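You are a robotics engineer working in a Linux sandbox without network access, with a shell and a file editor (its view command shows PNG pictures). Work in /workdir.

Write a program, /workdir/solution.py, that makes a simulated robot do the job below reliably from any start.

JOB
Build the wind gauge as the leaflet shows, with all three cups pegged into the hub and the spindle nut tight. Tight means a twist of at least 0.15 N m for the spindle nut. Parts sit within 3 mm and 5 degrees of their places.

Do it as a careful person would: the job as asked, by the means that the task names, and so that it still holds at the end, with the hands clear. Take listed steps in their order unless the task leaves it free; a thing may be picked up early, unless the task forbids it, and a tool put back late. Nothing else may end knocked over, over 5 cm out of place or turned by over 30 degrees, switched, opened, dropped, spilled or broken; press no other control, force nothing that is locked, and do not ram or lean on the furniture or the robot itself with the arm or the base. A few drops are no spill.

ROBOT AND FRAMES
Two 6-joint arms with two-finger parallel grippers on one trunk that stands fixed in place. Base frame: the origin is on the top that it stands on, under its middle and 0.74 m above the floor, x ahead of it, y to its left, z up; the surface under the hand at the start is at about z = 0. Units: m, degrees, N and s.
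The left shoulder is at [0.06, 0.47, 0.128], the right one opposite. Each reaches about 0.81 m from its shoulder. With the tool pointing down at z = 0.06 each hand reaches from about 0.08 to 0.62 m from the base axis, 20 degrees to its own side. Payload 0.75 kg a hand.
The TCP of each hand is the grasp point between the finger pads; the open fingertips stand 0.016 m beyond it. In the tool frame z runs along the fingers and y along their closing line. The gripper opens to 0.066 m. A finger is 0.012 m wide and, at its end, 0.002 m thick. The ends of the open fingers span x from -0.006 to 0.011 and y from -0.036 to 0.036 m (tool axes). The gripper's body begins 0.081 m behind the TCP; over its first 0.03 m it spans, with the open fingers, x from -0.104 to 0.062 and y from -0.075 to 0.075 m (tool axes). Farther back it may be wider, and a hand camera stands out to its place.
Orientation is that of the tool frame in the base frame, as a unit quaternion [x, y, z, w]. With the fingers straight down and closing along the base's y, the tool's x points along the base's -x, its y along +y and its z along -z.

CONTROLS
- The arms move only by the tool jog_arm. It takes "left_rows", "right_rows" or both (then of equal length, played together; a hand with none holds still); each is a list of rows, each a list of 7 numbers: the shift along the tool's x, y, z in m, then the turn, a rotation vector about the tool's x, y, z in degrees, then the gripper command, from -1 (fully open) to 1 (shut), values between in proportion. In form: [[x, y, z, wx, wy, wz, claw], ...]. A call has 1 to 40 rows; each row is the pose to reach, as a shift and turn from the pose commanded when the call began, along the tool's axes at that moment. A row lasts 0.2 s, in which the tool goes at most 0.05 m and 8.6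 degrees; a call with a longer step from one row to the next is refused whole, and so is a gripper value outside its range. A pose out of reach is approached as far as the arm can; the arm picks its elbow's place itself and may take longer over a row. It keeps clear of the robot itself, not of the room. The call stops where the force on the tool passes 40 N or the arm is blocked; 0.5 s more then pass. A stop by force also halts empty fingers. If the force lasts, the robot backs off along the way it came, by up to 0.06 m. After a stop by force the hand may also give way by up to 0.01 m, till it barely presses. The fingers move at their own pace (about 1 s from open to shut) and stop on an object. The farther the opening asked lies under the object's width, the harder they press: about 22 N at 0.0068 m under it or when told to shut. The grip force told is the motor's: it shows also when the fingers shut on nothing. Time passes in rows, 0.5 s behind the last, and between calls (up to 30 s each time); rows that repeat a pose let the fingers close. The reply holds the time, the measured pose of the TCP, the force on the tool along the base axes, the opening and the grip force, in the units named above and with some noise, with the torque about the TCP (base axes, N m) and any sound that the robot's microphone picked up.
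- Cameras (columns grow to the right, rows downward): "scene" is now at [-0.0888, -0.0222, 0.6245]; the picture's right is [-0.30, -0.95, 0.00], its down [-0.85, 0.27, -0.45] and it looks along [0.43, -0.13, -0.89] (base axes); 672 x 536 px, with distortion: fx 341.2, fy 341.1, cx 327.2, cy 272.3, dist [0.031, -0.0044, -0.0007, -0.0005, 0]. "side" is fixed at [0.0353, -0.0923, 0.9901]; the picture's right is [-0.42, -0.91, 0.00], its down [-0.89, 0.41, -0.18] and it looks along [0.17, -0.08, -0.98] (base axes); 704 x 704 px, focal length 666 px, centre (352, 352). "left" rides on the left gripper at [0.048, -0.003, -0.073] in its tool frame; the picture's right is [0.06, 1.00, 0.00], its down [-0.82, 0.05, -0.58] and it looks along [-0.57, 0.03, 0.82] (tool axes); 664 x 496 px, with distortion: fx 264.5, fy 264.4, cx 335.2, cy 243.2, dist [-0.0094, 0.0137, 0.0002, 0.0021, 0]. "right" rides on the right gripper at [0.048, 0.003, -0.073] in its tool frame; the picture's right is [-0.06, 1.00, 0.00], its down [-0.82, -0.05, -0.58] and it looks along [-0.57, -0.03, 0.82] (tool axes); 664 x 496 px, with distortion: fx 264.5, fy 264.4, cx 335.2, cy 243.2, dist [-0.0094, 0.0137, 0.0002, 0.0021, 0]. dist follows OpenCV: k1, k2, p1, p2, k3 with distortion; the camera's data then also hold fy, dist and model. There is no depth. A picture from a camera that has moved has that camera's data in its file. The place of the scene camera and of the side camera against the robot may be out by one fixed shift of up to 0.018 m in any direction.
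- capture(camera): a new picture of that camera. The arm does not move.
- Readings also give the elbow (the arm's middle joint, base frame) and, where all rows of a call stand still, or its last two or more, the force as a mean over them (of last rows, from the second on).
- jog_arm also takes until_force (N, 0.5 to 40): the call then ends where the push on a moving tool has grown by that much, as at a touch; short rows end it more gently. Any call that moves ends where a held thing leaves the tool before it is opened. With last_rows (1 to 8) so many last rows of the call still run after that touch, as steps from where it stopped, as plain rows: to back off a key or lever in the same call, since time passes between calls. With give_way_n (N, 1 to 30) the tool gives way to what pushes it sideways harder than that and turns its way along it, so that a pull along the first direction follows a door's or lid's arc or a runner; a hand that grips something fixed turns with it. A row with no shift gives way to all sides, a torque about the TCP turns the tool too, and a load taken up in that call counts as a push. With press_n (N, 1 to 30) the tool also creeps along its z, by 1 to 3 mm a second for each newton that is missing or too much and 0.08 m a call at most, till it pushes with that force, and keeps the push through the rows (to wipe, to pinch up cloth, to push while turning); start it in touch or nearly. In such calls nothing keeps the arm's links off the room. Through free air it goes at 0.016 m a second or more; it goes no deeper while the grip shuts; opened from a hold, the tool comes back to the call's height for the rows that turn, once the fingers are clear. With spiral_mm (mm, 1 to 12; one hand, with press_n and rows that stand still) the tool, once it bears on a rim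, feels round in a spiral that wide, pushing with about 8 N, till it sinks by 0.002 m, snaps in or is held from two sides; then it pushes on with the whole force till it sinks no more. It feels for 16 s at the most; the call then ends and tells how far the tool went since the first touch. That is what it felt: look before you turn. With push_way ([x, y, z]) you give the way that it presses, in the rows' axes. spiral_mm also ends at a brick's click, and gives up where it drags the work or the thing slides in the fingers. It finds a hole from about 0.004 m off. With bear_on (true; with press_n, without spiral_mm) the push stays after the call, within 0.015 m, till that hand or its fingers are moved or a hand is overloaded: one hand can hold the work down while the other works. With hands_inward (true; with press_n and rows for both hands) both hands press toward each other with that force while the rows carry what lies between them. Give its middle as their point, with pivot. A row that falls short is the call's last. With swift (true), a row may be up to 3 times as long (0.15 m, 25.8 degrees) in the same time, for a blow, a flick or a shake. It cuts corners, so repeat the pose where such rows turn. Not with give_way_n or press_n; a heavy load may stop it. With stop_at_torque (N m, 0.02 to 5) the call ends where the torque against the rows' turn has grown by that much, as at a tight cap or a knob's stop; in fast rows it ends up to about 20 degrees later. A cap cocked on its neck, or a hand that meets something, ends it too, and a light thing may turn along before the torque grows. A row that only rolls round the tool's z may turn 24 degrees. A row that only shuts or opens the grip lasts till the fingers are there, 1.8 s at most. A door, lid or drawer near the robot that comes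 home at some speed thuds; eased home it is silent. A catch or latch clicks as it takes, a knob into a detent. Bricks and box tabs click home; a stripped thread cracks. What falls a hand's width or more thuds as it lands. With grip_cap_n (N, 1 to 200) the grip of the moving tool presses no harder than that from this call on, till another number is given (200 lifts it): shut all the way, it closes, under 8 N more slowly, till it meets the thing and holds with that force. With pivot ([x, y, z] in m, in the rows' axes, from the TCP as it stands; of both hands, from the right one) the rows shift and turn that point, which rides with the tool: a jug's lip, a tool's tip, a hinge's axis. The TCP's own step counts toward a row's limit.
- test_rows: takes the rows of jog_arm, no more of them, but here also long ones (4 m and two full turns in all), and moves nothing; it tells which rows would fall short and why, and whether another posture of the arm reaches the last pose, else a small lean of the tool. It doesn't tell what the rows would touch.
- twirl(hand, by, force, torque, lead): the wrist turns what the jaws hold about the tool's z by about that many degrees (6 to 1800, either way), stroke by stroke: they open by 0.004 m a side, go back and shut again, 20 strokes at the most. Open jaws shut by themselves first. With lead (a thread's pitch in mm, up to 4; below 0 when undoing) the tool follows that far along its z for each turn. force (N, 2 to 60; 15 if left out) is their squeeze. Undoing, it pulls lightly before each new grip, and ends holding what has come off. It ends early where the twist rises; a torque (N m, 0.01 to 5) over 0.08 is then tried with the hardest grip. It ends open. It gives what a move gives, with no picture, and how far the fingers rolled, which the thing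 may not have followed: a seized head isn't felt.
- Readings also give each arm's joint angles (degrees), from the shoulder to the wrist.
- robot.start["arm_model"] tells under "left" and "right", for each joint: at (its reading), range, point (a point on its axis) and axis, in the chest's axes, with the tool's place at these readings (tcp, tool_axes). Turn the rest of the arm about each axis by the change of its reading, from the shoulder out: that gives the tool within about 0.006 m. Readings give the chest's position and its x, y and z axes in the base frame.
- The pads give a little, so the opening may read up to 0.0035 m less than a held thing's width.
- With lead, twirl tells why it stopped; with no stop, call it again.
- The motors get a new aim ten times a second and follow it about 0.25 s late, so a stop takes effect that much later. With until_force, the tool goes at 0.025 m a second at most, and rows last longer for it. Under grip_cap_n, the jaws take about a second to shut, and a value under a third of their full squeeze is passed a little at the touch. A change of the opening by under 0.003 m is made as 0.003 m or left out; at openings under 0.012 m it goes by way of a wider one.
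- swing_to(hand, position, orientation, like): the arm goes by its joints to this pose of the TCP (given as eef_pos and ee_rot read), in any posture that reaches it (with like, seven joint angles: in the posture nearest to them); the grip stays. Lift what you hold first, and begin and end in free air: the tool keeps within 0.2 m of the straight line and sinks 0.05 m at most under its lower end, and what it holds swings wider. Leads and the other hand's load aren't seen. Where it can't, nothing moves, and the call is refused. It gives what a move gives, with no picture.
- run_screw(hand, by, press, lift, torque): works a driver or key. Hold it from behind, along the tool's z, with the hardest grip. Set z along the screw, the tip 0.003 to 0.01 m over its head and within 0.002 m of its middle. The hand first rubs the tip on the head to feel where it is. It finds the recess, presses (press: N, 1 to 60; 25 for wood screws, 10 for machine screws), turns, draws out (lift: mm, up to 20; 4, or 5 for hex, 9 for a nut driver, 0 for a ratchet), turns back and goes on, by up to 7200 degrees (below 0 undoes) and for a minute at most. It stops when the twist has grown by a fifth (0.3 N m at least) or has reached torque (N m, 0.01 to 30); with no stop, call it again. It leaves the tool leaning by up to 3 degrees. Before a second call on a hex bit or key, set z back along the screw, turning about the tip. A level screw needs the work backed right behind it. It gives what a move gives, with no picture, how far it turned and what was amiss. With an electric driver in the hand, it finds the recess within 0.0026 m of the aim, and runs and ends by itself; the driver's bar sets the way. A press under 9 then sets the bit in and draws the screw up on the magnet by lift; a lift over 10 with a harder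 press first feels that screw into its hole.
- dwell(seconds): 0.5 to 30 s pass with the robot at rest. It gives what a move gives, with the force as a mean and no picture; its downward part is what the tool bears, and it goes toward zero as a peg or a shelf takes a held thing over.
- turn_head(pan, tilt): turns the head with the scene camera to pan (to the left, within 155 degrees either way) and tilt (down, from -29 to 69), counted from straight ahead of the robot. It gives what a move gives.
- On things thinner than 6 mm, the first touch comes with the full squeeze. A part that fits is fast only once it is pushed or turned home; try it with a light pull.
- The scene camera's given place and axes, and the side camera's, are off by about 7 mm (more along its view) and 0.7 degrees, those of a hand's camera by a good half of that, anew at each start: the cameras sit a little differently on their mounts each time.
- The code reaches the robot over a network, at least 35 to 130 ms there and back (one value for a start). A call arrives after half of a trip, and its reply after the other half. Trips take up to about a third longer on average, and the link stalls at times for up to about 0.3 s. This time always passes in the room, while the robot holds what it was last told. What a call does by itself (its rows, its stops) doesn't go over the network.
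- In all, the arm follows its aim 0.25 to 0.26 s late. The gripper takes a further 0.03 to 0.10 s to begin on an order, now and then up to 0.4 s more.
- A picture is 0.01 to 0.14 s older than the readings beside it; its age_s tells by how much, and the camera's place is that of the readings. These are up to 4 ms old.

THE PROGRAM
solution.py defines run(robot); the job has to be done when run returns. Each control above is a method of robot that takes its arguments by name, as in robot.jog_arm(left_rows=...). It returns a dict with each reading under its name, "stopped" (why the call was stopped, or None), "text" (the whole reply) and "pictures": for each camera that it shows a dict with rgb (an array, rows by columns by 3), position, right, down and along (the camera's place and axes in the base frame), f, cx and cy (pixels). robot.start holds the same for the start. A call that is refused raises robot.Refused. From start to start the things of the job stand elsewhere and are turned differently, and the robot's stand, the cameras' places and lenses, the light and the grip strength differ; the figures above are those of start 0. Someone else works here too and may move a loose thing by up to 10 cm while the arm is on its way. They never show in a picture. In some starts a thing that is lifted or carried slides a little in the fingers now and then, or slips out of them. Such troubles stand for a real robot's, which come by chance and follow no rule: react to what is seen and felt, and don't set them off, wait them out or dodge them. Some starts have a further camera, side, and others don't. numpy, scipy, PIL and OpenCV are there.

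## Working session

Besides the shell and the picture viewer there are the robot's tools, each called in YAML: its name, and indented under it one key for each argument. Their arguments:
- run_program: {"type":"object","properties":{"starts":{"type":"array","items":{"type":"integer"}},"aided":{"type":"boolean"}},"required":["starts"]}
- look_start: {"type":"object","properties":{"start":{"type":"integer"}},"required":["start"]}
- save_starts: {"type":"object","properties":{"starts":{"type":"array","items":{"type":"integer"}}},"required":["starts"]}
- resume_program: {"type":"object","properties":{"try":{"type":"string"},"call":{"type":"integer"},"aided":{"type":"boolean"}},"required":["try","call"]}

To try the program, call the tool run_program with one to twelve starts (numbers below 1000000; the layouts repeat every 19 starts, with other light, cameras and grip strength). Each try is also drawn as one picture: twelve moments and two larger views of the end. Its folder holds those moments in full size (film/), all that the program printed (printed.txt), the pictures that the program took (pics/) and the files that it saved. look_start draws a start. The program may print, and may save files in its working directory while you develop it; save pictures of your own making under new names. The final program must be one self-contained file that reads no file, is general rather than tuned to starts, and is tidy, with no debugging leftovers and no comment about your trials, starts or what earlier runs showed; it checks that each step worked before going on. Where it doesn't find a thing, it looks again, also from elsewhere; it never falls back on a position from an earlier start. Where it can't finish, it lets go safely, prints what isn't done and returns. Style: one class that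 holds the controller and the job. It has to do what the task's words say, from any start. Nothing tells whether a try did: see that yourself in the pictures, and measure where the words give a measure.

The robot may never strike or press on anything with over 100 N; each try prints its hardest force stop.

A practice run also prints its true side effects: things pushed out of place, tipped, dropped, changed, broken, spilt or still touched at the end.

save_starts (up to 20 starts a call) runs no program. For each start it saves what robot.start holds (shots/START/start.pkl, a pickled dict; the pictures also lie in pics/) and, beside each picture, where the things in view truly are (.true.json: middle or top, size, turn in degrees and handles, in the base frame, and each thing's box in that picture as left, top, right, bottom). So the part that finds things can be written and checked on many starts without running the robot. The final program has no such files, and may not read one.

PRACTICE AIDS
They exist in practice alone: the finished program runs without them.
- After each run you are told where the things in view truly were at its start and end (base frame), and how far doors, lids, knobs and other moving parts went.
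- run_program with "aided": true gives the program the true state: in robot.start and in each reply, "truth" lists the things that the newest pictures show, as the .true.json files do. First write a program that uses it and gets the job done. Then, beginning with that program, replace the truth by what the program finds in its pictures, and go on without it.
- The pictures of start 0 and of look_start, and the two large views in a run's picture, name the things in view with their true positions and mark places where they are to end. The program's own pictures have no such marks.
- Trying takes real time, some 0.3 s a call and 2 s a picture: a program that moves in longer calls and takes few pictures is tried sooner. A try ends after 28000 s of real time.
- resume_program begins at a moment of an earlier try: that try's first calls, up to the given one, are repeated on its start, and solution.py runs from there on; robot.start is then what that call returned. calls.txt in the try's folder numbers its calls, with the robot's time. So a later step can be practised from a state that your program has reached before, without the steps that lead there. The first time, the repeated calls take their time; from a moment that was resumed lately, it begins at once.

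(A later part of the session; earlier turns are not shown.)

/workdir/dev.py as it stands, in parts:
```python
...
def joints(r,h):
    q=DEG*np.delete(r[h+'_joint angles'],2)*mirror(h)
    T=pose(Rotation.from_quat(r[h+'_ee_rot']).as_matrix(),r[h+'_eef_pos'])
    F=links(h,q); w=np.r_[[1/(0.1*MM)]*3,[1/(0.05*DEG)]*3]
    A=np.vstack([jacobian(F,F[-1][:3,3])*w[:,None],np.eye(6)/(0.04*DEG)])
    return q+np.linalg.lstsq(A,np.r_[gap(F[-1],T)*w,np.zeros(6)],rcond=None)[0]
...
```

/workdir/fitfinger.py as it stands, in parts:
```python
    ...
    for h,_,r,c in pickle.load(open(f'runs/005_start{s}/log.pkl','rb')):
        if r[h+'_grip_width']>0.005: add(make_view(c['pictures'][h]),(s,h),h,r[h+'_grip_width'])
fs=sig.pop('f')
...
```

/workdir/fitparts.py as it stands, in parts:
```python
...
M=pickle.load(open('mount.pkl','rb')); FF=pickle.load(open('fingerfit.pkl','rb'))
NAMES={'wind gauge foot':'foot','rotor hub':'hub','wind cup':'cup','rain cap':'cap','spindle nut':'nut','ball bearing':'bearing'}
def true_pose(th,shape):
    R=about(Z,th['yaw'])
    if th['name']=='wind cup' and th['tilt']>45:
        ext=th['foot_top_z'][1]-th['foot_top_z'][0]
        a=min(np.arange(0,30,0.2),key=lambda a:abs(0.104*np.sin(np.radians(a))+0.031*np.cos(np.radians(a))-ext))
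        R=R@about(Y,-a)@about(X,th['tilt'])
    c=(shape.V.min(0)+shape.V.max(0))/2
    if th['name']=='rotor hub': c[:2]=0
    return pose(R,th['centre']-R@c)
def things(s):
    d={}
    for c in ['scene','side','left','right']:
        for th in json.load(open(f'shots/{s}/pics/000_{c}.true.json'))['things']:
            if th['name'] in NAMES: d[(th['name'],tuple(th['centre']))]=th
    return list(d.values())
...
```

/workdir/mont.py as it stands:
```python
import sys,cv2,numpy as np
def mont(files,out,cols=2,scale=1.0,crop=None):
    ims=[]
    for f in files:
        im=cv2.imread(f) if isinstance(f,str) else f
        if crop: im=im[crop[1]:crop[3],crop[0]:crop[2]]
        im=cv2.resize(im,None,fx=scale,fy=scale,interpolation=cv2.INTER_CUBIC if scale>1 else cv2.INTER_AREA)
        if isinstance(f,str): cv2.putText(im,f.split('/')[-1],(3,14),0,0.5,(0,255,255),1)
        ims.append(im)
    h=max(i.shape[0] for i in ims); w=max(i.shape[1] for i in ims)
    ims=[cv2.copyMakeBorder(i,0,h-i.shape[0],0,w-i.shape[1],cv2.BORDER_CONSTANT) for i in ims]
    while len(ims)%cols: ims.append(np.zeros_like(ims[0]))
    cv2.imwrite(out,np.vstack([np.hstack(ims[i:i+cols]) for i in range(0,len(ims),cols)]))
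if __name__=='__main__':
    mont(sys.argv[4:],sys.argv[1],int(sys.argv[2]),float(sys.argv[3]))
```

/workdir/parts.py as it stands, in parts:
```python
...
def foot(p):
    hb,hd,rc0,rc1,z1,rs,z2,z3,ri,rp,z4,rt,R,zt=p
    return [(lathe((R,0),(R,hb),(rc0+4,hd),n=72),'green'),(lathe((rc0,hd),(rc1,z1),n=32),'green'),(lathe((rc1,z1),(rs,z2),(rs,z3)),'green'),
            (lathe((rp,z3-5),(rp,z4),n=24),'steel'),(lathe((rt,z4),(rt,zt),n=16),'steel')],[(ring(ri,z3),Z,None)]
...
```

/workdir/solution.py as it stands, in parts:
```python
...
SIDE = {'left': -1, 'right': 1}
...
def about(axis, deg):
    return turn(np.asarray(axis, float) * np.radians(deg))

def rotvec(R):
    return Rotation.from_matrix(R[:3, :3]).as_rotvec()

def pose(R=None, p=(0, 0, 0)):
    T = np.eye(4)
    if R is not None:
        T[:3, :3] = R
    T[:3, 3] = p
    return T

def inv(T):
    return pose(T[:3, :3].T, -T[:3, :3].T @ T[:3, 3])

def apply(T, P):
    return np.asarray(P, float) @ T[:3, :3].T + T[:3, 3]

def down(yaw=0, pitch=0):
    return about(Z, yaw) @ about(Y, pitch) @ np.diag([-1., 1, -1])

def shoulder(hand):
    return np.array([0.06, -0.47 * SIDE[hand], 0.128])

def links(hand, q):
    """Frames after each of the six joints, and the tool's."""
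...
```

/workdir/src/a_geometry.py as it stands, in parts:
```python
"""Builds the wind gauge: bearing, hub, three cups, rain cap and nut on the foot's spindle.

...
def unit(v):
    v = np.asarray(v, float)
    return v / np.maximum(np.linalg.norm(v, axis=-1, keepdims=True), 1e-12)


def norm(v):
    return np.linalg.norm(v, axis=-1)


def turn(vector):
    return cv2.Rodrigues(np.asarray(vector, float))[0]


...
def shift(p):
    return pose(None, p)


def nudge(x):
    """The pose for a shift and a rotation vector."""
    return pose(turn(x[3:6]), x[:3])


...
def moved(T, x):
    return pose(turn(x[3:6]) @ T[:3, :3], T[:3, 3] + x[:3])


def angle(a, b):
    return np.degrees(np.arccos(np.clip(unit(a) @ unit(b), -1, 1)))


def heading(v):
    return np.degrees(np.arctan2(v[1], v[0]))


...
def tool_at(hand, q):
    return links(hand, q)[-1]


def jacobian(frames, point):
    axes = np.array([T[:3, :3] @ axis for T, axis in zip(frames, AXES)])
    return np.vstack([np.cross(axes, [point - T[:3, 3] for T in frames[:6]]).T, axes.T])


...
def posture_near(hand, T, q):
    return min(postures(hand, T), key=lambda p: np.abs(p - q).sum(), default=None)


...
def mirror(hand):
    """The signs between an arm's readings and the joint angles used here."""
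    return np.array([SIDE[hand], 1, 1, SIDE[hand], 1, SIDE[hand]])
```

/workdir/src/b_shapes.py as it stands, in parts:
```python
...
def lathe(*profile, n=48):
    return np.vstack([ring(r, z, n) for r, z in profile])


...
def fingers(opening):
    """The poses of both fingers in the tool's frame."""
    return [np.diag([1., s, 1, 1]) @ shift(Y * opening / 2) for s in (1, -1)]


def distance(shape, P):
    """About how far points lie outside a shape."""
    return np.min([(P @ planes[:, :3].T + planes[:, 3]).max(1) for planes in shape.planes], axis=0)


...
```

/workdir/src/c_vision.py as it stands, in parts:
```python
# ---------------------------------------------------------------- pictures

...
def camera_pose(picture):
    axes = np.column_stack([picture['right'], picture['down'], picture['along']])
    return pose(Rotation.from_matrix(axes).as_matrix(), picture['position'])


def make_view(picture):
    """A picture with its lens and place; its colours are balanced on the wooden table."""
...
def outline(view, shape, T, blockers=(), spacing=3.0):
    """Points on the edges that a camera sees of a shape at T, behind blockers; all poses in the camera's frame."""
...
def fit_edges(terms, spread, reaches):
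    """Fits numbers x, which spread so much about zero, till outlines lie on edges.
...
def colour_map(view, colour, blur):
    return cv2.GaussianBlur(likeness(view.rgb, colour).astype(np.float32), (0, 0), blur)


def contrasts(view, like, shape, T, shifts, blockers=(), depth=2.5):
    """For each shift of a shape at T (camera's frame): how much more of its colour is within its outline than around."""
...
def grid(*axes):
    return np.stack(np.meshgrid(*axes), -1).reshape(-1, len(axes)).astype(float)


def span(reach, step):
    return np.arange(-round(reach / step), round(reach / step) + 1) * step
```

```bash
cd /workdir && cat > src/d_motion.py <<'E'
# ---------------------------------------------------------------- the controller and the job

OPEN = 0.066
TRAVEL_HEIGHT = 0.25
POLE = lathe(*[(58 if z < 90 else 35, z) for z in range(0, 600, 20)], n=24) * MM


class Setback(Exception):
    """A step did not work out."""


class WindGaugeBuilder:
    def __init__(self, robot):
        self.robot = robot
        self.arms = {hand: Record(hand=hand, offset=np.zeros(6), trim=np.zeros((2, 6)), claw=-1.0, held=None, hold=None)
                     for hand in SIDE}
        self.left, self.right = self.arms['left'], self.arms['right']
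        self.note(robot.start)
        for arm in self.arms.values():
            arm.mount = inv(self.tool(arm)) @ camera_pose(robot.start['pictures'][arm.hand])
            arm.aim = tool_at(arm.hand, arm.read + sag(arm.hand, arm.read))
        self.things, self.fixtures, self.sightings = [], {'pole': POLE}, []
        self.foot = None

    # ------------------------------------------------------------ readings

    def note(self, reply):
        """Takes in a reply; the joint angles are refined by the finer reading of the tool's pose."""
        for hand, arm in self.arms.items():
            q = DEG * np.delete(reply[hand + '_joint angles'], 2) * mirror(hand)
            told = pose(Rotation.from_quat(reply[hand + '_ee_rot']).as_matrix(), reply[hand + '_eef_pos'])
            frames, weight = links(hand, q), np.repeat([1 / (0.1 * MM), 1 / (0.05 * DEG)], 3)
            A = np.vstack([jacobian(frames, frames[-1][:3, 3]) * weight[:, None], np.eye(6) / (0.04 * DEG)])
            arm.read = q + np.linalg.lstsq(A, np.r_[gap(frames[-1], told) * weight, np.zeros(6)], rcond=None)[0]
            arm.opening = max(reply[hand + '_grip_width'], 0.0)
        return reply

    @staticmethod
    def joints(arm):
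        return arm.read + arm.offset

    def tool(self, arm):
        return tool_at(arm.hand, self.joints(arm))

    # ------------------------------------------------------------ moving

    @staticmethod
    def command(arm, q, way, force=None):
        """The pose to ask for so that the soft joints, moving that way, end at q and the tool pushes with the force."""
        lead = sag(arm.hand, q) + way * (FRICTION + np.where(way > 0, arm.trim[0], arm.trim[1]))
        if force is not None:
            frames = links(arm.hand, q)
            lead += GIVE * (force @ jacobian(frames, frames[-1][:3, 3])[:3])
        return q - arm.offset + lead

    def jog(self, arm, aims, **options):
        for first in range(0, len(aims), 40):
            steps = [inv(arm.aim) @ T for T in aims[first:first + 40]]
            rows = [[*map(float, D[:3, 3]), *map(float, rotvec(D) / DEG), float(arm.claw)] for D in steps]
            reply = self.note(self.robot.jog_arm(**{arm.hand + '_rows': rows}, **options))
            arm.aim = aims[first:first + 40][-1]
            if reply['stopped']:
                arm.aim = tool_at(arm.hand, self.command(arm, self.joints(arm), np.zeros(6)))
                break
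        return reply

    def swing(self, arm, q):
        ask = self.command(arm, q, np.sign(q - self.joints(arm)))
        T = tool_at(arm.hand, ask)
        like = np.insert(ask * mirror(arm.hand) / DEG, 2, 0)
        reply = self.note(self.robot.swing_to(hand=arm.hand, position=T[:3, 3].tolist(), like=like.tolist(),
                                              orientation=Rotation.from_matrix(T[:3, :3]).as_quat().tolist()))
        arm.aim = T
        return reply

    def slide(self, arm, goal, speed=0.06, force=None, learn=False, **options):
        """Moves the tool along a straight line."""
        start, q = self.tool(arm), self.joints(arm)
        whole = gap(start, goal)
        count = int(max(norm(whole[:3]) / (0.2 * speed), norm(whole[3:]) / (5 * DEG))) + 1
        aims = []
        for k in range(1, count + 1):
            last, q = q, posture_near(arm.hand, moved(start, whole * k / count), q)
            if q is None or np.abs(q - last).max() > 40 * DEG:
                raise Setback(f'the {arm.hand} arm cannot reach that far')
            way = np.clip((q - last) * count / (0.04 * DEG), -1, 1)
            aims.append(tool_at(arm.hand, self.command(arm, q, way, force)))
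        reply = self.jog(arm, aims + aims[-1:], **options)
        if learn and not reply['stopped']:
            short = np.clip((q - self.joints(arm)) * np.sign(way), -0.25 * DEG, 0.25 * DEG) * (np.abs(way) == 1)
            arm.trim = np.clip(arm.trim + 0.8 * short * [way > 0, way < 0], -FRICTION, 0.8 * DEG)
        return reply

    def settle(self, arm, goal, within=0.6 * MM, tries=7, speed=0.06):
        """Moves the tool through free air and corrects till it is there."""
        for _ in range(tries):
            self.slide(arm, goal, speed, learn=True)
            error = gap(self.tool(arm), goal)
            if norm(error[:3]) < within and norm(error[3:]) < within / 0.08:
                break

    def set_jaws(self, arm, opening):
        arm.claw = 1 - 2 * opening / OPEN
        return self.jog(arm, [arm.aim] * 2)

    # ------------------------------------------------------------ keeping clear

    def obstacles(self, skip=()):
        clouds = [apply(t.T, t.shape.cloud) for t in self.things
                  if not any(t is s for s in (*skip, self.left.held, self.right.held))]
        return np.vstack(clouds + list(self.fixtures.values()))

    def clearance(self, arm, q, points, opening=None, load=None):
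        """The least distance of the arm, its hand and a load (shape, pose in the hand) from the points and the table."""
        frames = links(arm.hand, q)
        T = frames[-1]
        solids = [(BODY, T)] + [(FINGER, T @ F) for F in fingers(arm.opening if opening is None else opening)]
        if load:
            solids.append((load[0], T @ load[1]))
        room = min(apply(place, shape.V)[:, 2].min() for shape, place in solids) + 10 * MM
        for shape, place in solids:
            P = apply(inv(place), points)
            near = P[((P > shape.V.min(0) - 0.04) & (P < shape.V.max(0) + 0.04)).all(1)]
            room = min(room, distance(shape, near).min(initial=0.04))
        elbow, wrist = frames[2][:3, 3], frames[4][:3, 3]
        along = np.clip((points - elbow) @ (wrist - elbow) / FOREARM ** 2, 0, 1)
        return min(room, norm(points - elbow - along[:, None] * (wrist - elbow)).min() - 0.05, wrist[2] - 0.05)

    def travel(self, arm, q):
        """Swings to joint angles by the first way that keeps clear of everything."""
        points, start = self.obstacles(), self.joints(arm)
        load = arm.held and (arm.held.shape, arm.hold)
        room = lambda p: self.clearance(arm, p, points, load=load)
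        need = min(0.02, room(start) - 2 * MM, room(q) - 2 * MM)
        ways = [[]] + [[self.raised(arm, p, height) for p in ends] for height in (0.16, TRAVEL_HEIGHT, 0.32)
                       for ends in ([start], [q], [start, q])]
        best = None
        for way in ways:
            stops = [start, *way, q]
            least = min(room(p) for a, b in zip(stops, stops[1:])
                        for p in np.linspace(a, b, 2 + int(np.abs(b - a) @ [30, 30, 20, 12, 12, 6])))
            if best is None or least > best[0]:
                best = least, stops
            if least >= need:
                break
        for a, b in zip(best[1], best[1][1:]):
            if np.abs(b - a).max() > 0.2 * DEG:
                self.swing(arm, b)

    @staticmethod
    def raised(arm, q, height):
        """The posture lifted toward a height, as far as the arm reaches."""
        T = tool_at(arm.hand, q)
        for _ in range(int((height - T[2, 3]) / 0.02)):
            T = shift(0.02 * Z) @ T
            higher = posture_near(arm.hand, T, q)
            if higher is None or np.abs(higher - q).max() > 30 * DEG:
                higher = q - [0, 2.5 * DEG, 0, 0, 0, 0]
                T = tool_at(arm.hand, higher)
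            q = higher
        return q

    def go(self, arm, goal):
        q = posture_near(arm.hand, goal, self.joints(arm) * [1, 1, 1, 0, 1, 1])
        if q is None:
            raise Setback(f'the {arm.hand} arm cannot reach that far')
        self.travel(arm, q)

    def park(self, arm):
        self.go(arm, pose(down(), [0.3, -0.47 * SIDE[arm.hand], TRAVEL_HEIGHT]))

    # ------------------------------------------------------------ seeing

    def look(self, arm):
        """A view from a hand's camera."""
        view = make_view(self.robot.capture(camera=arm.hand)['pictures'][arm.hand])
        view.arm, view.read, view.opening = arm, arm.read, arm.opening
        return self.placed(view)

    @staticmethod
    def placed(view):
        arm = view.arm
        view.T = tool_at(arm.hand, view.read + arm.offset) @ arm.mount
        view.blockers = [(FINGER, inv(arm.mount) @ F) for F in fingers(view.opening)]
        return view

    def blockers(self, view, thing):
        """What may hide a thing in a view."""
        others = [(t.shape, t.T) for t in self.things if t is not thing and not any(t is a.held for a in self.arms.values())]
        others += [(a.held.shape, self.tool(a) @ a.hold) for a in self.arms.values() if a.held and a.held is not thing]
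        return view.blockers + [(shape, inv(view.T) @ T) for shape, T in others]

    def refine(self, thing, T, views, spread, reaches=(6, 4, 3, 2, 2), axes=np.eye(3)):
        """Fits a thing's pose; spread is in mm and degrees along the axes. Gives the pose and the share of the outline seen."""
        frame = pose(axes, apply(T, thing.shape.middle))
        at = lambda x: frame @ nudge(x) @ inv(frame) @ T
        terms = [(v, thing.shape, lambda x, v=v: inv(v.T) @ at(x), self.blockers(v, thing)) for v in views]
        x, shares = fit_edges(terms, np.array(spread) * np.repeat([MM, DEG], 3), reaches)
        return at(x), shares[-1, 0] * (shares[-1, 1] > 12)

    def search(self, thing, view, poses, shifts, blur=1.5):
        """Of the poses, each shifted in all those ways, the one whose colour fills the outline best."""
        like, found = colour_map(view, thing.shape.colour, blur), []
        for T in poses:
            score = contrasts(view, like, thing.shape, inv(view.T) @ T, shifts @ view.T[:3, :3], view.blockers, blur + 0.7)
            found.append((score.max(), shift(shifts[score.argmax()]) @ T))
        return sorted(found, key=lambda f: -f[0])

    # ------------------------------------------------------------ calibration

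    def fit_mount(self, arm, views):
        """Finds where the camera truly sits on the hand from the outlines of the fingers."""
        shifts = grid(span(10, 1.5), span(10, 1.5), span(17, 2.5)) * MM
        score = sum(contrasts(v, colour_map(v, 'black', 3), FINGER, inv(arm.mount) @ F, shifts @ arm.mount[:3, :3], depth=4)
                    for v in views for F in fingers(v.opening))
        mount = shift(-shifts[score.argmax()]) @ arm.mount
        terms = [(v, FINGER, lambda x, F=F: inv(nudge(x) @ mount) @ F, ()) for v in views for F in fingers(v.opening)]
        x, shares = fit_edges(terms, [4 * MM] * 3 + [0.1 * DEG] * 3, (8, 5, 3, 3, 3))
        arm.mount = nudge(x) @ mount
        return shares[:, 0].mean()

    def sight_foot(self, view, reach):
        """Where a view shows the foot, looked for within reach (mm) of where it should be; or None."""
        T = self.foot.T
        if reach > 5:
            T = self.search(self.foot, view, [T], grid(span(reach, 4), span(reach, 4), span(16, 8)) * MM, 3)[0][1]
        T, share = self.refine(self.foot, T, [view], (10, 10, 10, 5, 5, 0.01), (12, 8, 5, 3, 2, 2)[2 * (reach <= 5):])
        return T if share > 0.8 else None

    def fit_offsets(self):
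        """Finds the joint offsets with which all sightings agree on one upright foot."""
        def errors(x):
            rows = []
            for arm, read, seen in self.sightings:
                T = tool_at(arm.hand, read + x[2:].reshape(2, 6)[int(arm is self.right)]) @ seen
                rows += [(apply(T, 0.05 * Z) - [*x[:2], 0.05]) / (0.5 * MM), T[:2, 2] / (0.3 * DEG)]
            return np.concatenate(rows + [x[2:] / np.tile([1.5, 1, 1, 4, 3, 4], 2) / DEG])

        fit = least_squares(errors, np.r_[self.foot.T[:2, 3], self.left.offset, self.right.offset], loss='soft_l1', x_scale=0.01)
        self.foot.T, self.left.offset, self.right.offset = shift([*fit.x[:2], 0]), fit.x[2:8], fit.x[8:]
        return fit.fun[:-12]

    def calibrate(self):
        """Looks at the foot from several sides with each hand."""
        for arm in (self.right, self.left):
            views = []
            toward = heading(self.foot.T[:3, 3] - shoulder(arm.hand))
            for side, lean, roll in ((0, 10, 0), (-25, 25, 70), (0, 20, 140), (25, 25, -70), (0, 65, -90), (0, 65, 90)):
                for more in (0, 10, 20, 30):
                    R = down(toward + side, lean + more) @ about(Z, roll)
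                    T = pose(R, apply(self.foot.T, 0.07 * Z) - R @ [-0.035, 0, 0.16])
                    q = posture_near(arm.hand, T, self.joints(arm) * [1, 1, 1, 0, 1, 1])
                    if q is not None and abs(q[4]) > 12 * DEG and self.clearance(arm, q, self.obstacles()) > 0.035:
                        self.travel(arm, q)
                        self.jog(arm, [arm.aim] * 3)
                        views.append(self.look(arm))
                        break
            print(arm.hand, len(views), 'mount', self.fit_mount(arm, views))
            for view in views:
                T = self.sight_foot(self.placed(view), 48)
                if T is not None:
                    self.sightings.append((arm, view.read, arm.mount @ inv(view.T) @ T))
            self.park(arm)
        r = self.fit_offsets()
        print('cal', len(self.sightings), np.sqrt(np.mean(r.reshape(-1, 5) ** 2, 0)), self.foot.T[:2, 3] / MM, self.left.offset / DEG, self.right.offset / DEG)
E
cat > harness.py <<'E'
# ---- development only
import pickle, base64, zlib, traceback
np.set_printoptions(precision=2, suppress=True, linewidth=200)
U = np.array([1e3] * 3 + [57.3] * 3)
NAMES = {'wind gauge foot': 'foot', 'rotor hub': 'hub', 'wind cup': 'cup', 'rain cap': 'cap', 'spindle nut': 'nut', 'ball bearing': 'bearing'}
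class Spy:
    def __init__(self, robot):
        self.r, self.start, self.Refused, self.n, self.last, self.truth = robot, robot.start, robot.Refused, 0, robot.start, robot.start.get('truth')
    def __getattr__(self, name):
        def f(**k):
            self.n += 1
            r = getattr(self.r, name)(**k)
            if 'clock' in r: self.last = r
            if r.get('truth'): self.truth = r['truth']
            if r.get('stopped'): print('  STOP', self.n, name, r['stopped'])
            extra = [l for l in r['text'].split('\n') if not l.startswith(('left_', 'right_', 'clock', 'chest', 'head')) and l.strip()] if name != 'capture' else []
            if extra: print('  TEXT', self.n, name, ' | '.join(extra)[:400])
            return r
        return f
def true_pose(th, shape):
    R = about(Z, th['yaw'])
    if th['name'] == 'wind cup' and th['tilt'] > 45:
        ext = th['foot_top_z'][1] - th['foot_top_z'][0]
        a = min(np.arange(0, 30, 0.2), key=lambda a: abs(0.104 * np.sin(np.radians(a)) + 0.031 * np.cos(np.radians(a)) - ext))
        R = R @ about(Y, -a) @ about(X, th['tilt'])
    c = shape.middle.copy()
    if th['name'] == 'rotor hub': c[:2] = 0
    return pose(R, th['centre'] - R @ c)
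def from_truth(b, truth):
    for th in truth:
        if th['name'] in NAMES:
            k = NAMES[th['name']]
            b.things.append(Record(kind=k, shape=SHAPES[k], T=true_pose(th, SHAPES[k]), fitted=False))
            if k == 'foot': b.foot = b.things[-1]; b.foot.T = shift([*th['centre'][:2], 0])
        if 'leaflet' in th['name']:
            P = grid(np.linspace(-.21, .21, 22), np.linspace(0, 1, 16))
            b.fixtures['leaflet'] = apply(pose(about(Z, th['yaw']), [*th['centre'][:2], 0]), np.c_[P[:, 0], -0.0965 + 0.14 * P[:, 1], 0.265 * P[:, 1]])
def overlay(b, view, name, items=None, zoom=None):
    items = items or [(t, b.tool(a) @ a.hold if (a := next((a for a in b.arms.values() if a.held is t), None)) else t.T) for t in b.things]
    im = np.clip(255 * (np.maximum(view.rgb[..., ::-1], 0) / 255) ** 0.7, 0, 255).astype(np.uint8)
    im = cv2.resize(im, None, fx=2, fy=2, interpolation=cv2.INTER_CUBIC)
    for t, T in items:
        l = outline(view, t.shape, inv(view.T) @ T, b.blockers(view, t))
        for p, o in zip(l.uv, l.outer):
            cv2.circle(im, tuple((((p + 0.5) * 2 - 0.5) * 16).astype(int)), 14, (0, 255, 255) if o else (255, 255, 0), -1, cv2.LINE_AA, 4)
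    cv2.putText(im, f'{b.robot.n} {name}', (330, 60), 0, 1.0, (255, 0, 0), 2)
    cv2.imwrite(f'o{b.robot.n:04d}_{name}.jpg', im, [1, 92])
def snapshot(b):
    d = {k: v for k, v in b.__dict__.items() if k != 'robot'}
    pickle.dump(d, open(f'state{b.robot.n}.pkl', 'wb'))
    print('snapshot', b.robot.n)
def restore(robot):
    b = WindGaugeBuilder.__new__(WindGaugeBuilder)
    b.__dict__.update(pickle.loads(zlib.decompress(base64.b64decode(STATE))))
    b.robot = Spy(robot); b.robot.n = STATE_CALL
    for t in b.things: t.shape = SHAPES[t.kind]
    if 'clock' in robot.start: b.note(robot.start)
    return b
def tell(b, *kinds):
    r = b.robot.capture(camera='scene')
    for th in r.get('truth') or []:
        if NAMES.get(th['name']) in kinds: print('   truth', th['name'], th['centre'], th['yaw'], th['tilt'])
E
cat > build.py <<'E'
"""build.py [script.py [run_dir call]]: concatenates src into solution.py, with the harness and an experiment if given."""
import sys, glob, base64, zlib, pickle
parts = [open(f).read().strip('\n') for f in sorted(glob.glob('/workdir/src/*.py'))]
text = parts[0]
for p in parts[1:]:
    text += ('\n\n' if p.startswith('    ') else '\n\n\n') + p
text += '\n'
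if len(sys.argv) > 1:
    if len(sys.argv) > 2:
        d = glob.glob(f'/workdir/runs/{sys.argv[2]}*/state{sys.argv[3]}.pkl')[0]
        st = pickle.load(open(d, 'rb'))
        for t in st['things']: t.shape = None
        text += f"STATE = {base64.b64encode(zlib.compress(pickle.dumps(st)))!r}\nSTATE_CALL = {sys.argv[3]}\n"
    text += open('/workdir/harness.py').read() + open(sys.argv[1]).read()
open('/workdir/solution.py', 'w').write(text)
compile(text, 'solution.py', 'exec')
print(len(text.split('\n')), 'lines')
E
mkdir -p ex && cat > ex/e1.py <<'E'
def run(robot):
    b = WindGaugeBuilder(Spy(robot))
    from_truth(b, robot.start['truth'])
    b.foot.T = shift([0.008, -0.006, 0]) @ b.foot.T
    b.park(b.left)
    b.calibrate()
    snapshot(b)
    arm = b.right
    goal = pose(down(20), [0.3, -0.3, 0.2])
    b.go(arm, goal)
    print('swing', gap(goal, b.tool(arm)) * U)
    rng = np.random.default_rng(0)
    for d in ([0, 0, 0], [0, 0, -0.06], [0, 0, -0.02], [0.002, 0, 0], [0, -0.002, 0], [0, 0, 0.03], [0.001, 0.001, -0.001]):
        goal = shift(d) @ goal
        out = []
        for k in range(5):
            b.slide(arm, goal, learn=True); e = gap(goal, b.tool(arm)) * U; out.append(e[:3].round(1))
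            if norm(e[:3]) < 0.4: break
        print(d, *out, e[3:], b.robot.last['clock'])
    print(arm.trim / DEG)
    snapshot(b)
E
python3 build.py ex/e1.py
```

```text
761 lines
```

run_program:
  starts: [0,5]
  aided: true

```text
start 0: the program ran to its end; ended at 73 s after 57 calls; force stops 0; side effects: none; picture: runs/007_start0/film.png
truly, at the start (base frame, m): ball bearing middle [0.23, -0.413, 0.007], turned 104.0 degrees; rotor hub middle [0.312, -0.266, 0.024], turned -89.0 degrees; wind cup middle [0.129, -0.029, 0.009], turned -35.0 degrees; wind cup middle [0.318, 0.162, 0.033], turned -91.0 degrees; wind cup middle [0.231, 0.132, 0.017], turned -99.0 degrees; rain cap middle [0.309, -0.184, 0.012], turned 102.0 degrees; spindle nut middle [0.162, -0.112, 0.007], turned -138.0 degrees; wind gauge foot middle [0.337, -0.05, 0.076], turned -90.0 degrees; wind gauge cup board middle [0.316, 0.168, 0.015], turned -91.0 degrees; wind gauge leaflet middle [0.603, -0.064, 0.133], turned -91.0 degrees; wind gauge hub board middle [0.317, -0.276, 0.012], turned -89.0 degrees
truly, at the end (base frame, m): ball bearing middle [0.23, -0.413, 0.007], turned 104.0 degrees; rotor hub middle [0.312, -0.266, 0.024], turned -89.0 degrees; wind cup middle [0.129, -0.029, 0.009], turned -35.0 degrees; wind cup middle [0.318, 0.162, 0.033], turned -91.0 degrees; wind cup middle [0.231, 0.132, 0.017], turned -99.0 degrees; rain cap middle [0.309, -0.184, 0.012], turned 102.0 degrees; spindle nut middle [0.162, -0.112, 0.007], turned -138.0 degrees; wind gauge hub board middle [0.317, -0.276, 0.012], turned -89.0 degrees; wind gauge foot middle [0.337, -0.05, 0.076], turned -90.0 degrees; wind gauge leaflet middle [0.603, -0.064,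 0.133], turned -91.0 degrees; wind gauge cup board middle [0.316, 0.168, 0.015], turned -91.0 degrees
59 -50.46] [ 0.32  0.06  0.09 -0.5   1.05 -0.02] [-0.09  0.12  0.3  -0.22  0.71  0.44]
snapshot 36
swing [-0.3   0.72 -0.28 -0.04  0.03 -0.19]
  TEXT 38 jog_arm right joints allow a turn about the tool's z of: [160.0, -190.0]
  TEXT 39 jog_arm right joints allow a turn about the tool's z of: [160.0, -190.0]
[0, 0, 0] [-0.3 -0.2  0.2] [-0.3  0.2 -0.1] [0.1  0.1  0.12] 54.3
  TEXT 40 jog_arm right joints allow a turn about the tool's z of: [160.0, -190.0]
  TEXT 41 jog_arm right joints allow a turn about the tool's z of: [160.0, -190.0]
  TEXT 42 jog_arm right joints allow a turn about the tool's z of: [160.0, -190.0]
  TEXT 43 jog_arm right joints allow a turn about the tool's z of: [160.0, -190.0]
[0, 0, -0.06] [-0.5 -0.1 -1.2] [-0.3 -0.9 -0.4] [ 0.5  0.  -0.1] [ 0.4  0.  -0.1] [-0.12  0.13 -0.05] 58.9
  TEXT 44 jog_arm right joints allow a turn about the tool's z of: [160.0, -190.0]
  TEXT 45 jog_arm right joints allow a turn about the tool's z of: [160.0, -190.0]
  TEXT 46 jog_arm right joints allow a turn about the tool's z of: [160.0, -190.0]
[0, 0, -0.02] [0.8 0.4 0.5] [-1.1 -0.6 -0.3] [ 0.2 -0.2  0. ] [-0.09 -0.03 -0.11] 62.0
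  TEXT 47 jog_arm right joints allow a turn about the tool's z of: [160.0, -190.0]
  TEXT 48 jog_arm right joints allow a turn about the tool's z of: [160.0, -190.0]
  TEXT 49 jog_arm right joints allow a turn about the tool's z of: [160.0, -190.0]
[0.002, 0, 0] [0.3 0.1 0.6] [-0.2 -0.4 -0.9] [ 0.1 -0.  -0.3] [-0.01  0.06 -0.02] 64.8
  TEXT 50 jog_arm right joints allow a turn about the tool's z of: [160.0, -190.0]
  TEXT 51 jog_arm right joints allow a turn about the tool's z of: [160.0, -190.0]
  TEXT 52 jog_arm right joints allow a turn about the tool's z of: [160.0, -190.0]
  TEXT 53 jog_arm right joints allow a turn about the tool's z of: [160.0, -180.0]
  TEXT 54 jog_arm right joints allow a turn about the tool's z of: [160.0, -190.0]
[0, -0.002, 0] [-0.2  0.9  0.5] [-0.2 -0.2  0.7] [-0.1 -0.3  0.6] [ 0.8 -0.3 -0.4] [-0.2 -0.7  0.1] [-0.01  0.17 -0.26] 69.6
  TEXT 55 jog_arm right joints allow a turn about the tool's z of: [160.0, -190.0]
  TEXT 56 jog_arm right joints allow a turn about the tool's z of: [160.0, -190.0]
[0, 0, 0.03] [-0.5  0.4  0.7] [-0.1  0.3  0.3] [0.04 0.05 0.3 ] 71.9
  TEXT 57 jog_arm right joints allow a turn about the tool's z of: [160.0, -190.0]
[0.001, 0.001, -0.001] [ 0.1 -0.1 -0.3] [-0.06  0.1  -0.06] 72.8
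[[ 0.02 -0.25  0.08 -0.07 -0.14  0.07]
 [ 0.06 -0.05 -0.14 -0.09  0.08 -0.12]]
snapshot 57

start 5: the program ran to its end; ended at 88 s after 66 calls; force stops 0; side effects: none; picture: runs/007_start5/film.png
truly, at the start (base frame, m): ball bearing middle [0.29, -0.168, 0.007], turned -16.0 degrees; rotor hub middle [0.282, -0.28, 0.024], turned -90.0 degrees; wind cup middle [0.199, 0.295, 0.01], turned 177.0 degrees; wind cup middle [0.278, 0.184, 0.033], turned -96.0 degrees; wind cup middle [0.133, 0.148, 0.015], turned -53.0 degrees; rain cap middle [0.401, 0.02, 0.006], turned 5.0 degrees; spindle nut middle [0.066, -0.112, 0.007], turned 179.0 degrees; wind gauge foot middle [0.287, -0.05, 0.076], turned -90.0 degrees; wind gauge cup board middle [0.277, 0.19, 0.015], turned -96.0 degrees; wind gauge leaflet middle [0.56, -0.046, 0.133], turned -89.0 degrees; wind gauge hub board middle [0.287, -0.29, 0.012], turned -90.0 degrees
truly, at the end (base frame, m): ball bearing middle [0.29, -0.168, 0.007], turned -16.0 degrees; rotor hub middle [0.282, -0.28, 0.024], turned -90.0 degrees; wind cup middle [0.199, 0.295, 0.01], turned 177.0 degrees; wind cup middle [0.278, 0.184, 0.033], turned -96.0 degrees; wind cup middle [0.133, 0.148, 0.015], turned -53.0 degrees; rain cap middle [0.401, 0.02, 0.006], turned 5.0 degrees; spindle nut middle [0.066, -0.112, 0.007], turned 179.0 degrees; wind gauge hub board middle [0.287, -0.29, 0.012], turned -90.0 degrees; wind gauge foot middle [0.287, -0.05, 0.076], turned -90.0 degrees; wind gauge leaflet middle [0.56, -0.046, 0.133], turned -89.0 degrees; wind gauge cup board middle [0.277, 0.19, 0.015], turned -96.0 degrees
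 of: [160.0, -180.0]
  TEXT 46 jog_arm right joints allow a turn about the tool's z of: [160.0, -180.0]
  TEXT 47 jog_arm right joints allow a turn about the tool's z of: [160.0, -180.0]
[0, 0, -0.06] [-0.5  0.2  0.5] [ 0.4  0.3 -0.4] [ 0.2 -0.5  0.3] [ 0.7 -0.9 -0.2] [-0.1 -0.2 -0.1] [-0.05  0.05  0.29] 66.9
  TEXT 48 jog_arm right joints allow a turn about the tool's z of: [160.0, -180.0]
[0, 0, -0.02] [-0.1 -0.1  0.1] [-0.09  0.12  0.3 ] 68.2
  TEXT 49 jog_arm right joints allow a turn about the tool's z of: [160.0, -180.0]
  TEXT 50 jog_arm right joints allow a turn about the tool's z of: [160.0, -180.0]
  TEXT 51 jog_arm right joints allow a turn about the tool's z of: [160.0, -180.0]
  TEXT 52 jog_arm right joints allow a turn about the tool's z of: [160.0, -180.0]
  TEXT 53 jog_arm right joints allow a turn about the tool's z of: [160.0, -180.0]
[0.002, 0, 0] [-0.4 -0.1 -0.7] [ 0.4 -0.3 -0.1] [ 0.5 -0.1  0.1] [-0.7 -0.1  0.2] [-0.4 -0.4 -1. ] [-0.17  0.27  0.04] 73.5
  TEXT 54 jog_arm right joints allow a turn about the tool's z of: [160.0, -180.0]
  TEXT 55 jog_arm right joints allow a turn about the tool's z of: [160.0, -180.0]
  TEXT 56 jog_arm right joints allow a turn about the tool's z of: [160.0, -180.0]
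  TEXT 57 jog_arm right joints allow a turn about the tool's z of: [160.0, -180.0]
  TEXT 58 jog_arm right joints allow a turn about the tool's z of: [160.0, -180.0]
[0, -0.002, 0] [-0.1 -0.3 -0.5] [-0.4  0.5  0.2] [0.1 0.9 0.5] [-0.5 -0.1 -0.2] [ 0.4 -0.4 -0.4] [-0.    0.01 -0.13] 78.8
  TEXT 59 jog_arm right joints allow a turn about the tool's z of: [160.0, -180.0]
  TEXT 60 jog_arm right joints allow a turn about the tool's z of: [160.0, -180.0]
  TEXT 61 jog_arm right joints allow a turn about the tool's z of: [160.0, -180.0]
[0, 0, 0.03] [ 0.4 -0.5 -0.4] [0.4 0.6 1.4] [ 0.   0.1 -0.1] [ 0.16  0.1  -0.08] 82.4
  TEXT 62 jog_arm right joints allow a turn about the tool's z of: [160.0, -180.0]
  TEXT 63 jog_arm right joints allow a turn about the tool's z of: [160.0, -180.0]
  TEXT 64 jog_arm right joints allow a turn about the tool's z of: [160.0, -180.0]
  TEXT 65 jog_arm right joints allow a turn about the tool's z of: [160.0, -180.0]
  TEXT 66 jog_arm right joints allow a turn about the tool's z of: [160.0, -180.0]
[0.001, 0.001, -0.001] [ 0.2 -0.2  0.4] [ 0.4 -0.  -0.4] [-0.3 -0.3  0.2] [-0.3 -0.3  0.2] [-0.3 -0.3  0.1] [-0.09  0.13  0.09] 87.7
[[ 0.03 -0.25  0.   -0.09 -0.14  0.07]
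 [-0.12 -0.13 -0.07 -0.1   0.15 -0.3 ]]
snapshot 66
```

```bash
cd /workdir && sed -i "s/if not l.startswith(('left_', 'right_', 'clock', 'chest', 'head'))/if not l.startswith(('left_', 'right_', 'clock', 'chest', 'head', 'left joints', 'right joints'))/" harness.py && sed -i 's|way = np.clip((q - last) \* count / (0.04 \* DEG), -1, 1)|way = np.clip((q - last) * count / (0.1 * DEG), -1, 1)|' src/d_motion.py && cat > ex/common.py <<'E'
def get(b, kind, i=0): return [t for t in b.things if t.kind == kind][i]
def st(b, arm, tag=''):
    r = b.robot.last; h = arm.hand
    print(' ', tag, 'tcp', b.tool(arm)[:3, 3] * 1e3, 'F', r[h + '_contact_force'], 'w', r[h + '_grip_width'], r[h + '_grasp_force'], 't', r['clock'])
def pick(b, arm, thing, grasp, opening):
    """grasp: function of the thing's pose"""
    b.set_jaws(arm, opening)
    back = lambda d: grasp(thing.T) @ shift(-d * Z)
    b.go(arm, back(0.07)); b.settle(arm, back(0.07), 3 * MM)
    views = [b.look(arm)]
    T0 = thing.T
    T = b.search(thing, views[0], [thing.T], grid(span(10, 1), span(10, 1), [0]) * MM)[0][1]
    thing.T, sh = b.refine(thing, T, views, (3, 3, 2, 5, 5, 10))
    print(' seen', thing.kind, gap(T0, thing.T) * U, sh)
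    b.settle(arm, back(0.03), 1.5 * MM)
    views.append(b.look(arm))
    thing.T, sh = b.refine(thing, thing.T, views, (3, 3, 2, 5, 5, 10))
    print(' seen', thing.kind, gap(T0, thing.T) * U, sh); overlay(b, views[-1], 'pre')
    b.settle(arm, back(0.012), 0.8 * MM)
    b.settle(arm, back(0), 1.0 * MM, 2)
    b.set_jaws(arm, 0); st(b, arm, 'shut')
    arm.held, arm.hold = thing, inv(b.tool(arm)) @ thing.T
    b.slide(arm, shift(0.05 * Z) @ b.tool(arm)); st(b, arm, 'lifted')
    in_hand(b, arm)
def in_hand(b, arm):
    v = b.look(arm); tool = b.tool(arm)
    T, sh = b.refine(arm.held, tool @ arm.hold, [v], (3, 1, 3, 3, 8, 3), axes=tool[:3, :3])
    print(' hold', gap(arm.hold, inv(tool) @ T) * U, sh, (inv(tool) @ T)[:3, 3] * 1e3); arm.hold = inv(tool) @ T
    overlay(b, v, 'hold')
    return v
def upright(yaw, z):
    return lambda T: pose(down(yaw), T[:3, 3] + (z + 0.016) * Z)
def over(b, arm, z, yaw):
    """tool pose that puts the held round thing upright on the axis at height z"""
    R = down(yaw); a = R @ arm.hold[:3, 2]
    R = turn(unit(np.cross(a, Z)) * angle(a, Z) * DEG) @ R
    return pose(R, b.foot.T[:3, 3] + z * Z - R @ arm.hold[:3, 3])
def watch(b, name):
    b.robot.dwell(seconds=0.5); b.note(b.robot.last)
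    overlay(b, b.look(b.left), name)
def watcher(b, z=0.12):
    R = down(-75, 75) @ about(Z, 0)
    b.go(b.left, pose(R, b.foot.T[:3, 3] + z * Z - R @ [-0.02, 0, 0.11]))
E
cat > ex/e2.py <<'E'
exec(COMMON) if False else None
def run(robot):
    b = restore(robot); arm = b.right
    t = get(b, 'bearing')
    pick(b, arm, t, upright(10, 0.0055), 0.05)
    watcher(b)
    b.go(arm, over(b, arm, 0.165, 40)); b.settle(arm, over(b, arm, 0.158, 40))
    v = in_hand(b, arm)
    T = b.sight_foot(v, 5); print('foot', gap(b.foot.T, T) * U if T is not None else None)
    snapshot(b)
    for z in (0.155, 0.142, 0.13, 0.11, 0.09, 0.083, 0.078, 0.074):
        goal = over(b, arm, z, 40)
        b.settle(arm, goal, tries=3 if z > 0.14 else 1, speed=0.03); print(z, gap(goal, b.tool(arm)) * U); st(b, arm)
        if z in (0.142, 0.083, 0.074): watch(b, f'z{z}')
    b.set_jaws(arm, 0.05); arm.held = None; t.T = b.foot.T @ shift(0.078 * Z)
    b.slide(arm, over(b, arm, 0.17, 40)); watch(b, 'after'); overlay(b, b.look(arm), 'top'); tell(b, 'bearing', 'foot')
    snapshot(b)
E
sed -i '1d' ex/e2.py; sed -i "s|open('/workdir/harness.py').read() +|open('/workdir/harness.py').read() + open('/workdir/ex/common.py').read() +|" build.py; python3 build.py ex/e2.py 007_start0 36; grep -n "^36\|^35\|^37" runs/007_start0/calls.txt | cut -c1-200; head -5 runs/007_start0/printed.txt
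```

```text
801 lines
35:35 46.6 s capture
36:36 50.7 s swing_to
37:37 52.4 s swing_to
  TEXT 3 jog_arm right joints allow a turn about the tool's z of: [170.0, -170.0]
  TEXT 6 jog_arm right joints allow a turn about the tool's z of: [60.0, -290.0]
  TEXT 9 jog_arm right joints allow a turn about the tool's z of: [30.0, -310.0]
  TEXT 12 jog_arm right joints allow a turn about the tool's z of: [290.0, -60.0]
  TEXT 15 jog_arm right joints allow a turn about the tool's z of: [240.0, -110.0]
```

resume_program:
  try: "007_start0"
  call: 36
  aided: true

```text
start 0: the program ran to its end; ended at 95 s after 43 calls; force stops 0; side effects: none; picture: runs/008_start0/film.png
truly, at the start (base frame, m): ball bearing middle [0.23, -0.413, 0.007], turned 104.0 degrees; rotor hub middle [0.312, -0.266, 0.024], turned -89.0 degrees; wind cup middle [0.129, -0.029, 0.009], turned -35.0 degrees; wind cup middle [0.318, 0.162, 0.033], turned -91.0 degrees; wind cup middle [0.231, 0.132, 0.017], turned -99.0 degrees; rain cap middle [0.309, -0.184, 0.012], turned 102.0 degrees; spindle nut middle [0.162, -0.112, 0.007], turned -138.0 degrees; wind gauge foot middle [0.337, -0.05, 0.076], turned -90.0 degrees; wind gauge cup board middle [0.316, 0.168, 0.015], turned -91.0 degrees; wind gauge leaflet middle [0.603, -0.064, 0.133], turned -91.0 degrees; wind gauge hub board middle [0.317, -0.276, 0.012], turned -89.0 degrees
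truly, at the end (base frame, m): ball bearing middle [0.337, -0.05, 0.087], turned 134.0 degrees; rotor hub middle [0.312, -0.266, 0.024], turned -89.0 degrees; wind cup middle [0.129, -0.029, 0.009], turned -35.0 degrees; wind cup middle [0.318, 0.162, 0.033], turned -91.0 degrees; wind cup middle [0.231, 0.132, 0.017], turned -99.0 degrees; rain cap middle [0.309, -0.184, 0.012], turned 102.0 degrees; spindle nut middle [0.162, -0.112, 0.007], turned -138.0 degrees; wind gauge foot middle [0.337, -0.05, 0.076], turned -90.0 degrees; wind gauge cup board middle [0.316, 0.168, 0.015], turned -91.0 degrees; wind gauge leaflet middle [0.603, -0.064, 0.133], turned -91.0 degrees; wind gauge hub board middle [0.317, -0.276, 0.012], turned -89.0 degrees
 seen bearing [-4.63 -0.03 -1.02  0.11  0.46 -0.32] 0.9236641221374046
 seen bearing [-4.51 -0.09 -1.48 -0.13  0.61 -2.84] 0.9371069182389937
  shut tcp [ 225.7  -413.53   19.4 ] F [1.2, -0.4, 0.7] w 0.029 22.2 t 59.7
  lifted tcp [ 225.65 -414.05   69.37] F [-0.4, 0.3, -5.8] w 0.029 21.9 t 61.4
 hold [-0.62 -0.7   0.31  0.46 -1.33 -0.01] 0.8729281767955801 [-0.49 -0.17 21.09]
 hold [ 0.37  0.11  0.26 -0.3   1.12  0.  ] 0.8944444444444445 [-0.11 -0.07 21.35]
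foot [-0.72  0.17 -0.13  0.29  0.3   0.  ]
snapshot 57
0.155 [ 0.32  1.15 -0.22  0.18 -0.22  0.07]
   tcp [334.65 -49.44 176.13] F [5.8, 8.9, 0.7] w 0.029 22.4 t 77.7
0.142 [-0.19  0.   -0.21 -0.07 -0.09  0.07]
   tcp [334.14 -50.58 163.14] F [10.3, 15.1, 1.6] w 0.029 21.5 t 79.0
0.13 [ 0.72 -0.17  0.61  0.18  0.03 -0.12]
   tcp [335.06 -50.76 151.96] F [2.2, 0.4, 3.6] w 0.029 21.7 t 81.4
0.11 [ 0.11  0.14  0.55 -0.16 -0.03  0.04]
   tcp [334.45 -50.44 131.9 ] F [1.2, 0.6, 3.2] w 0.029 21.8 t 83.0
0.09 [-0.05 -0.05  0.33  0.08 -0.01  0.01]
   tcp [334.28 -50.64 111.68] F [1.2, 1.7, 3.9] w 0.029 22.2 t 84.5
0.083 [ 0.17  0.05  0.58  0.04 -0.01  0.01]
   tcp [334.5  -50.54 104.94] F [0.6, 0.9, 3.3] w 0.029 22.4 t 85.7
0.078 [-0.11 -0.14  0.63  0.09 -0.02  0.02]
   tcp [334.22 -50.72  99.98] F [0.2, -0.3, 7.2] w 0.029 21.5 t 87.8
0.074 [-0.1  -0.02  4.6   0.13 -0.04  0.02]
   tcp [334.24 -50.61  99.95] F [2.8, 3.8, 13.0] w 0.029 22.0 t 88.8
   truth ball bearing [0.337, -0.05, 0.087] 134.0 0
   truth wind gauge foot [0.337, -0.05, 0.076] -90.0 0
snapshot 79
```

```bash
cd /workdir && ls runs/008_start0/ && python3 mont.py v/a.png 3 0.42 runs/008_start0/o*.jpg
```

```text
calls.txt
film
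film.png
o0042_pre.jpg
o0047_hold.jpg
o0057_hold.jpg
o0063_z0.142.jpg
o0069_z0.083.jpg
o0073_z0.074.jpg
o0077_after.jpg
o0078_top.jpg
pics
printed.txt
solution.py
state57.pkl
state79.pkl
```

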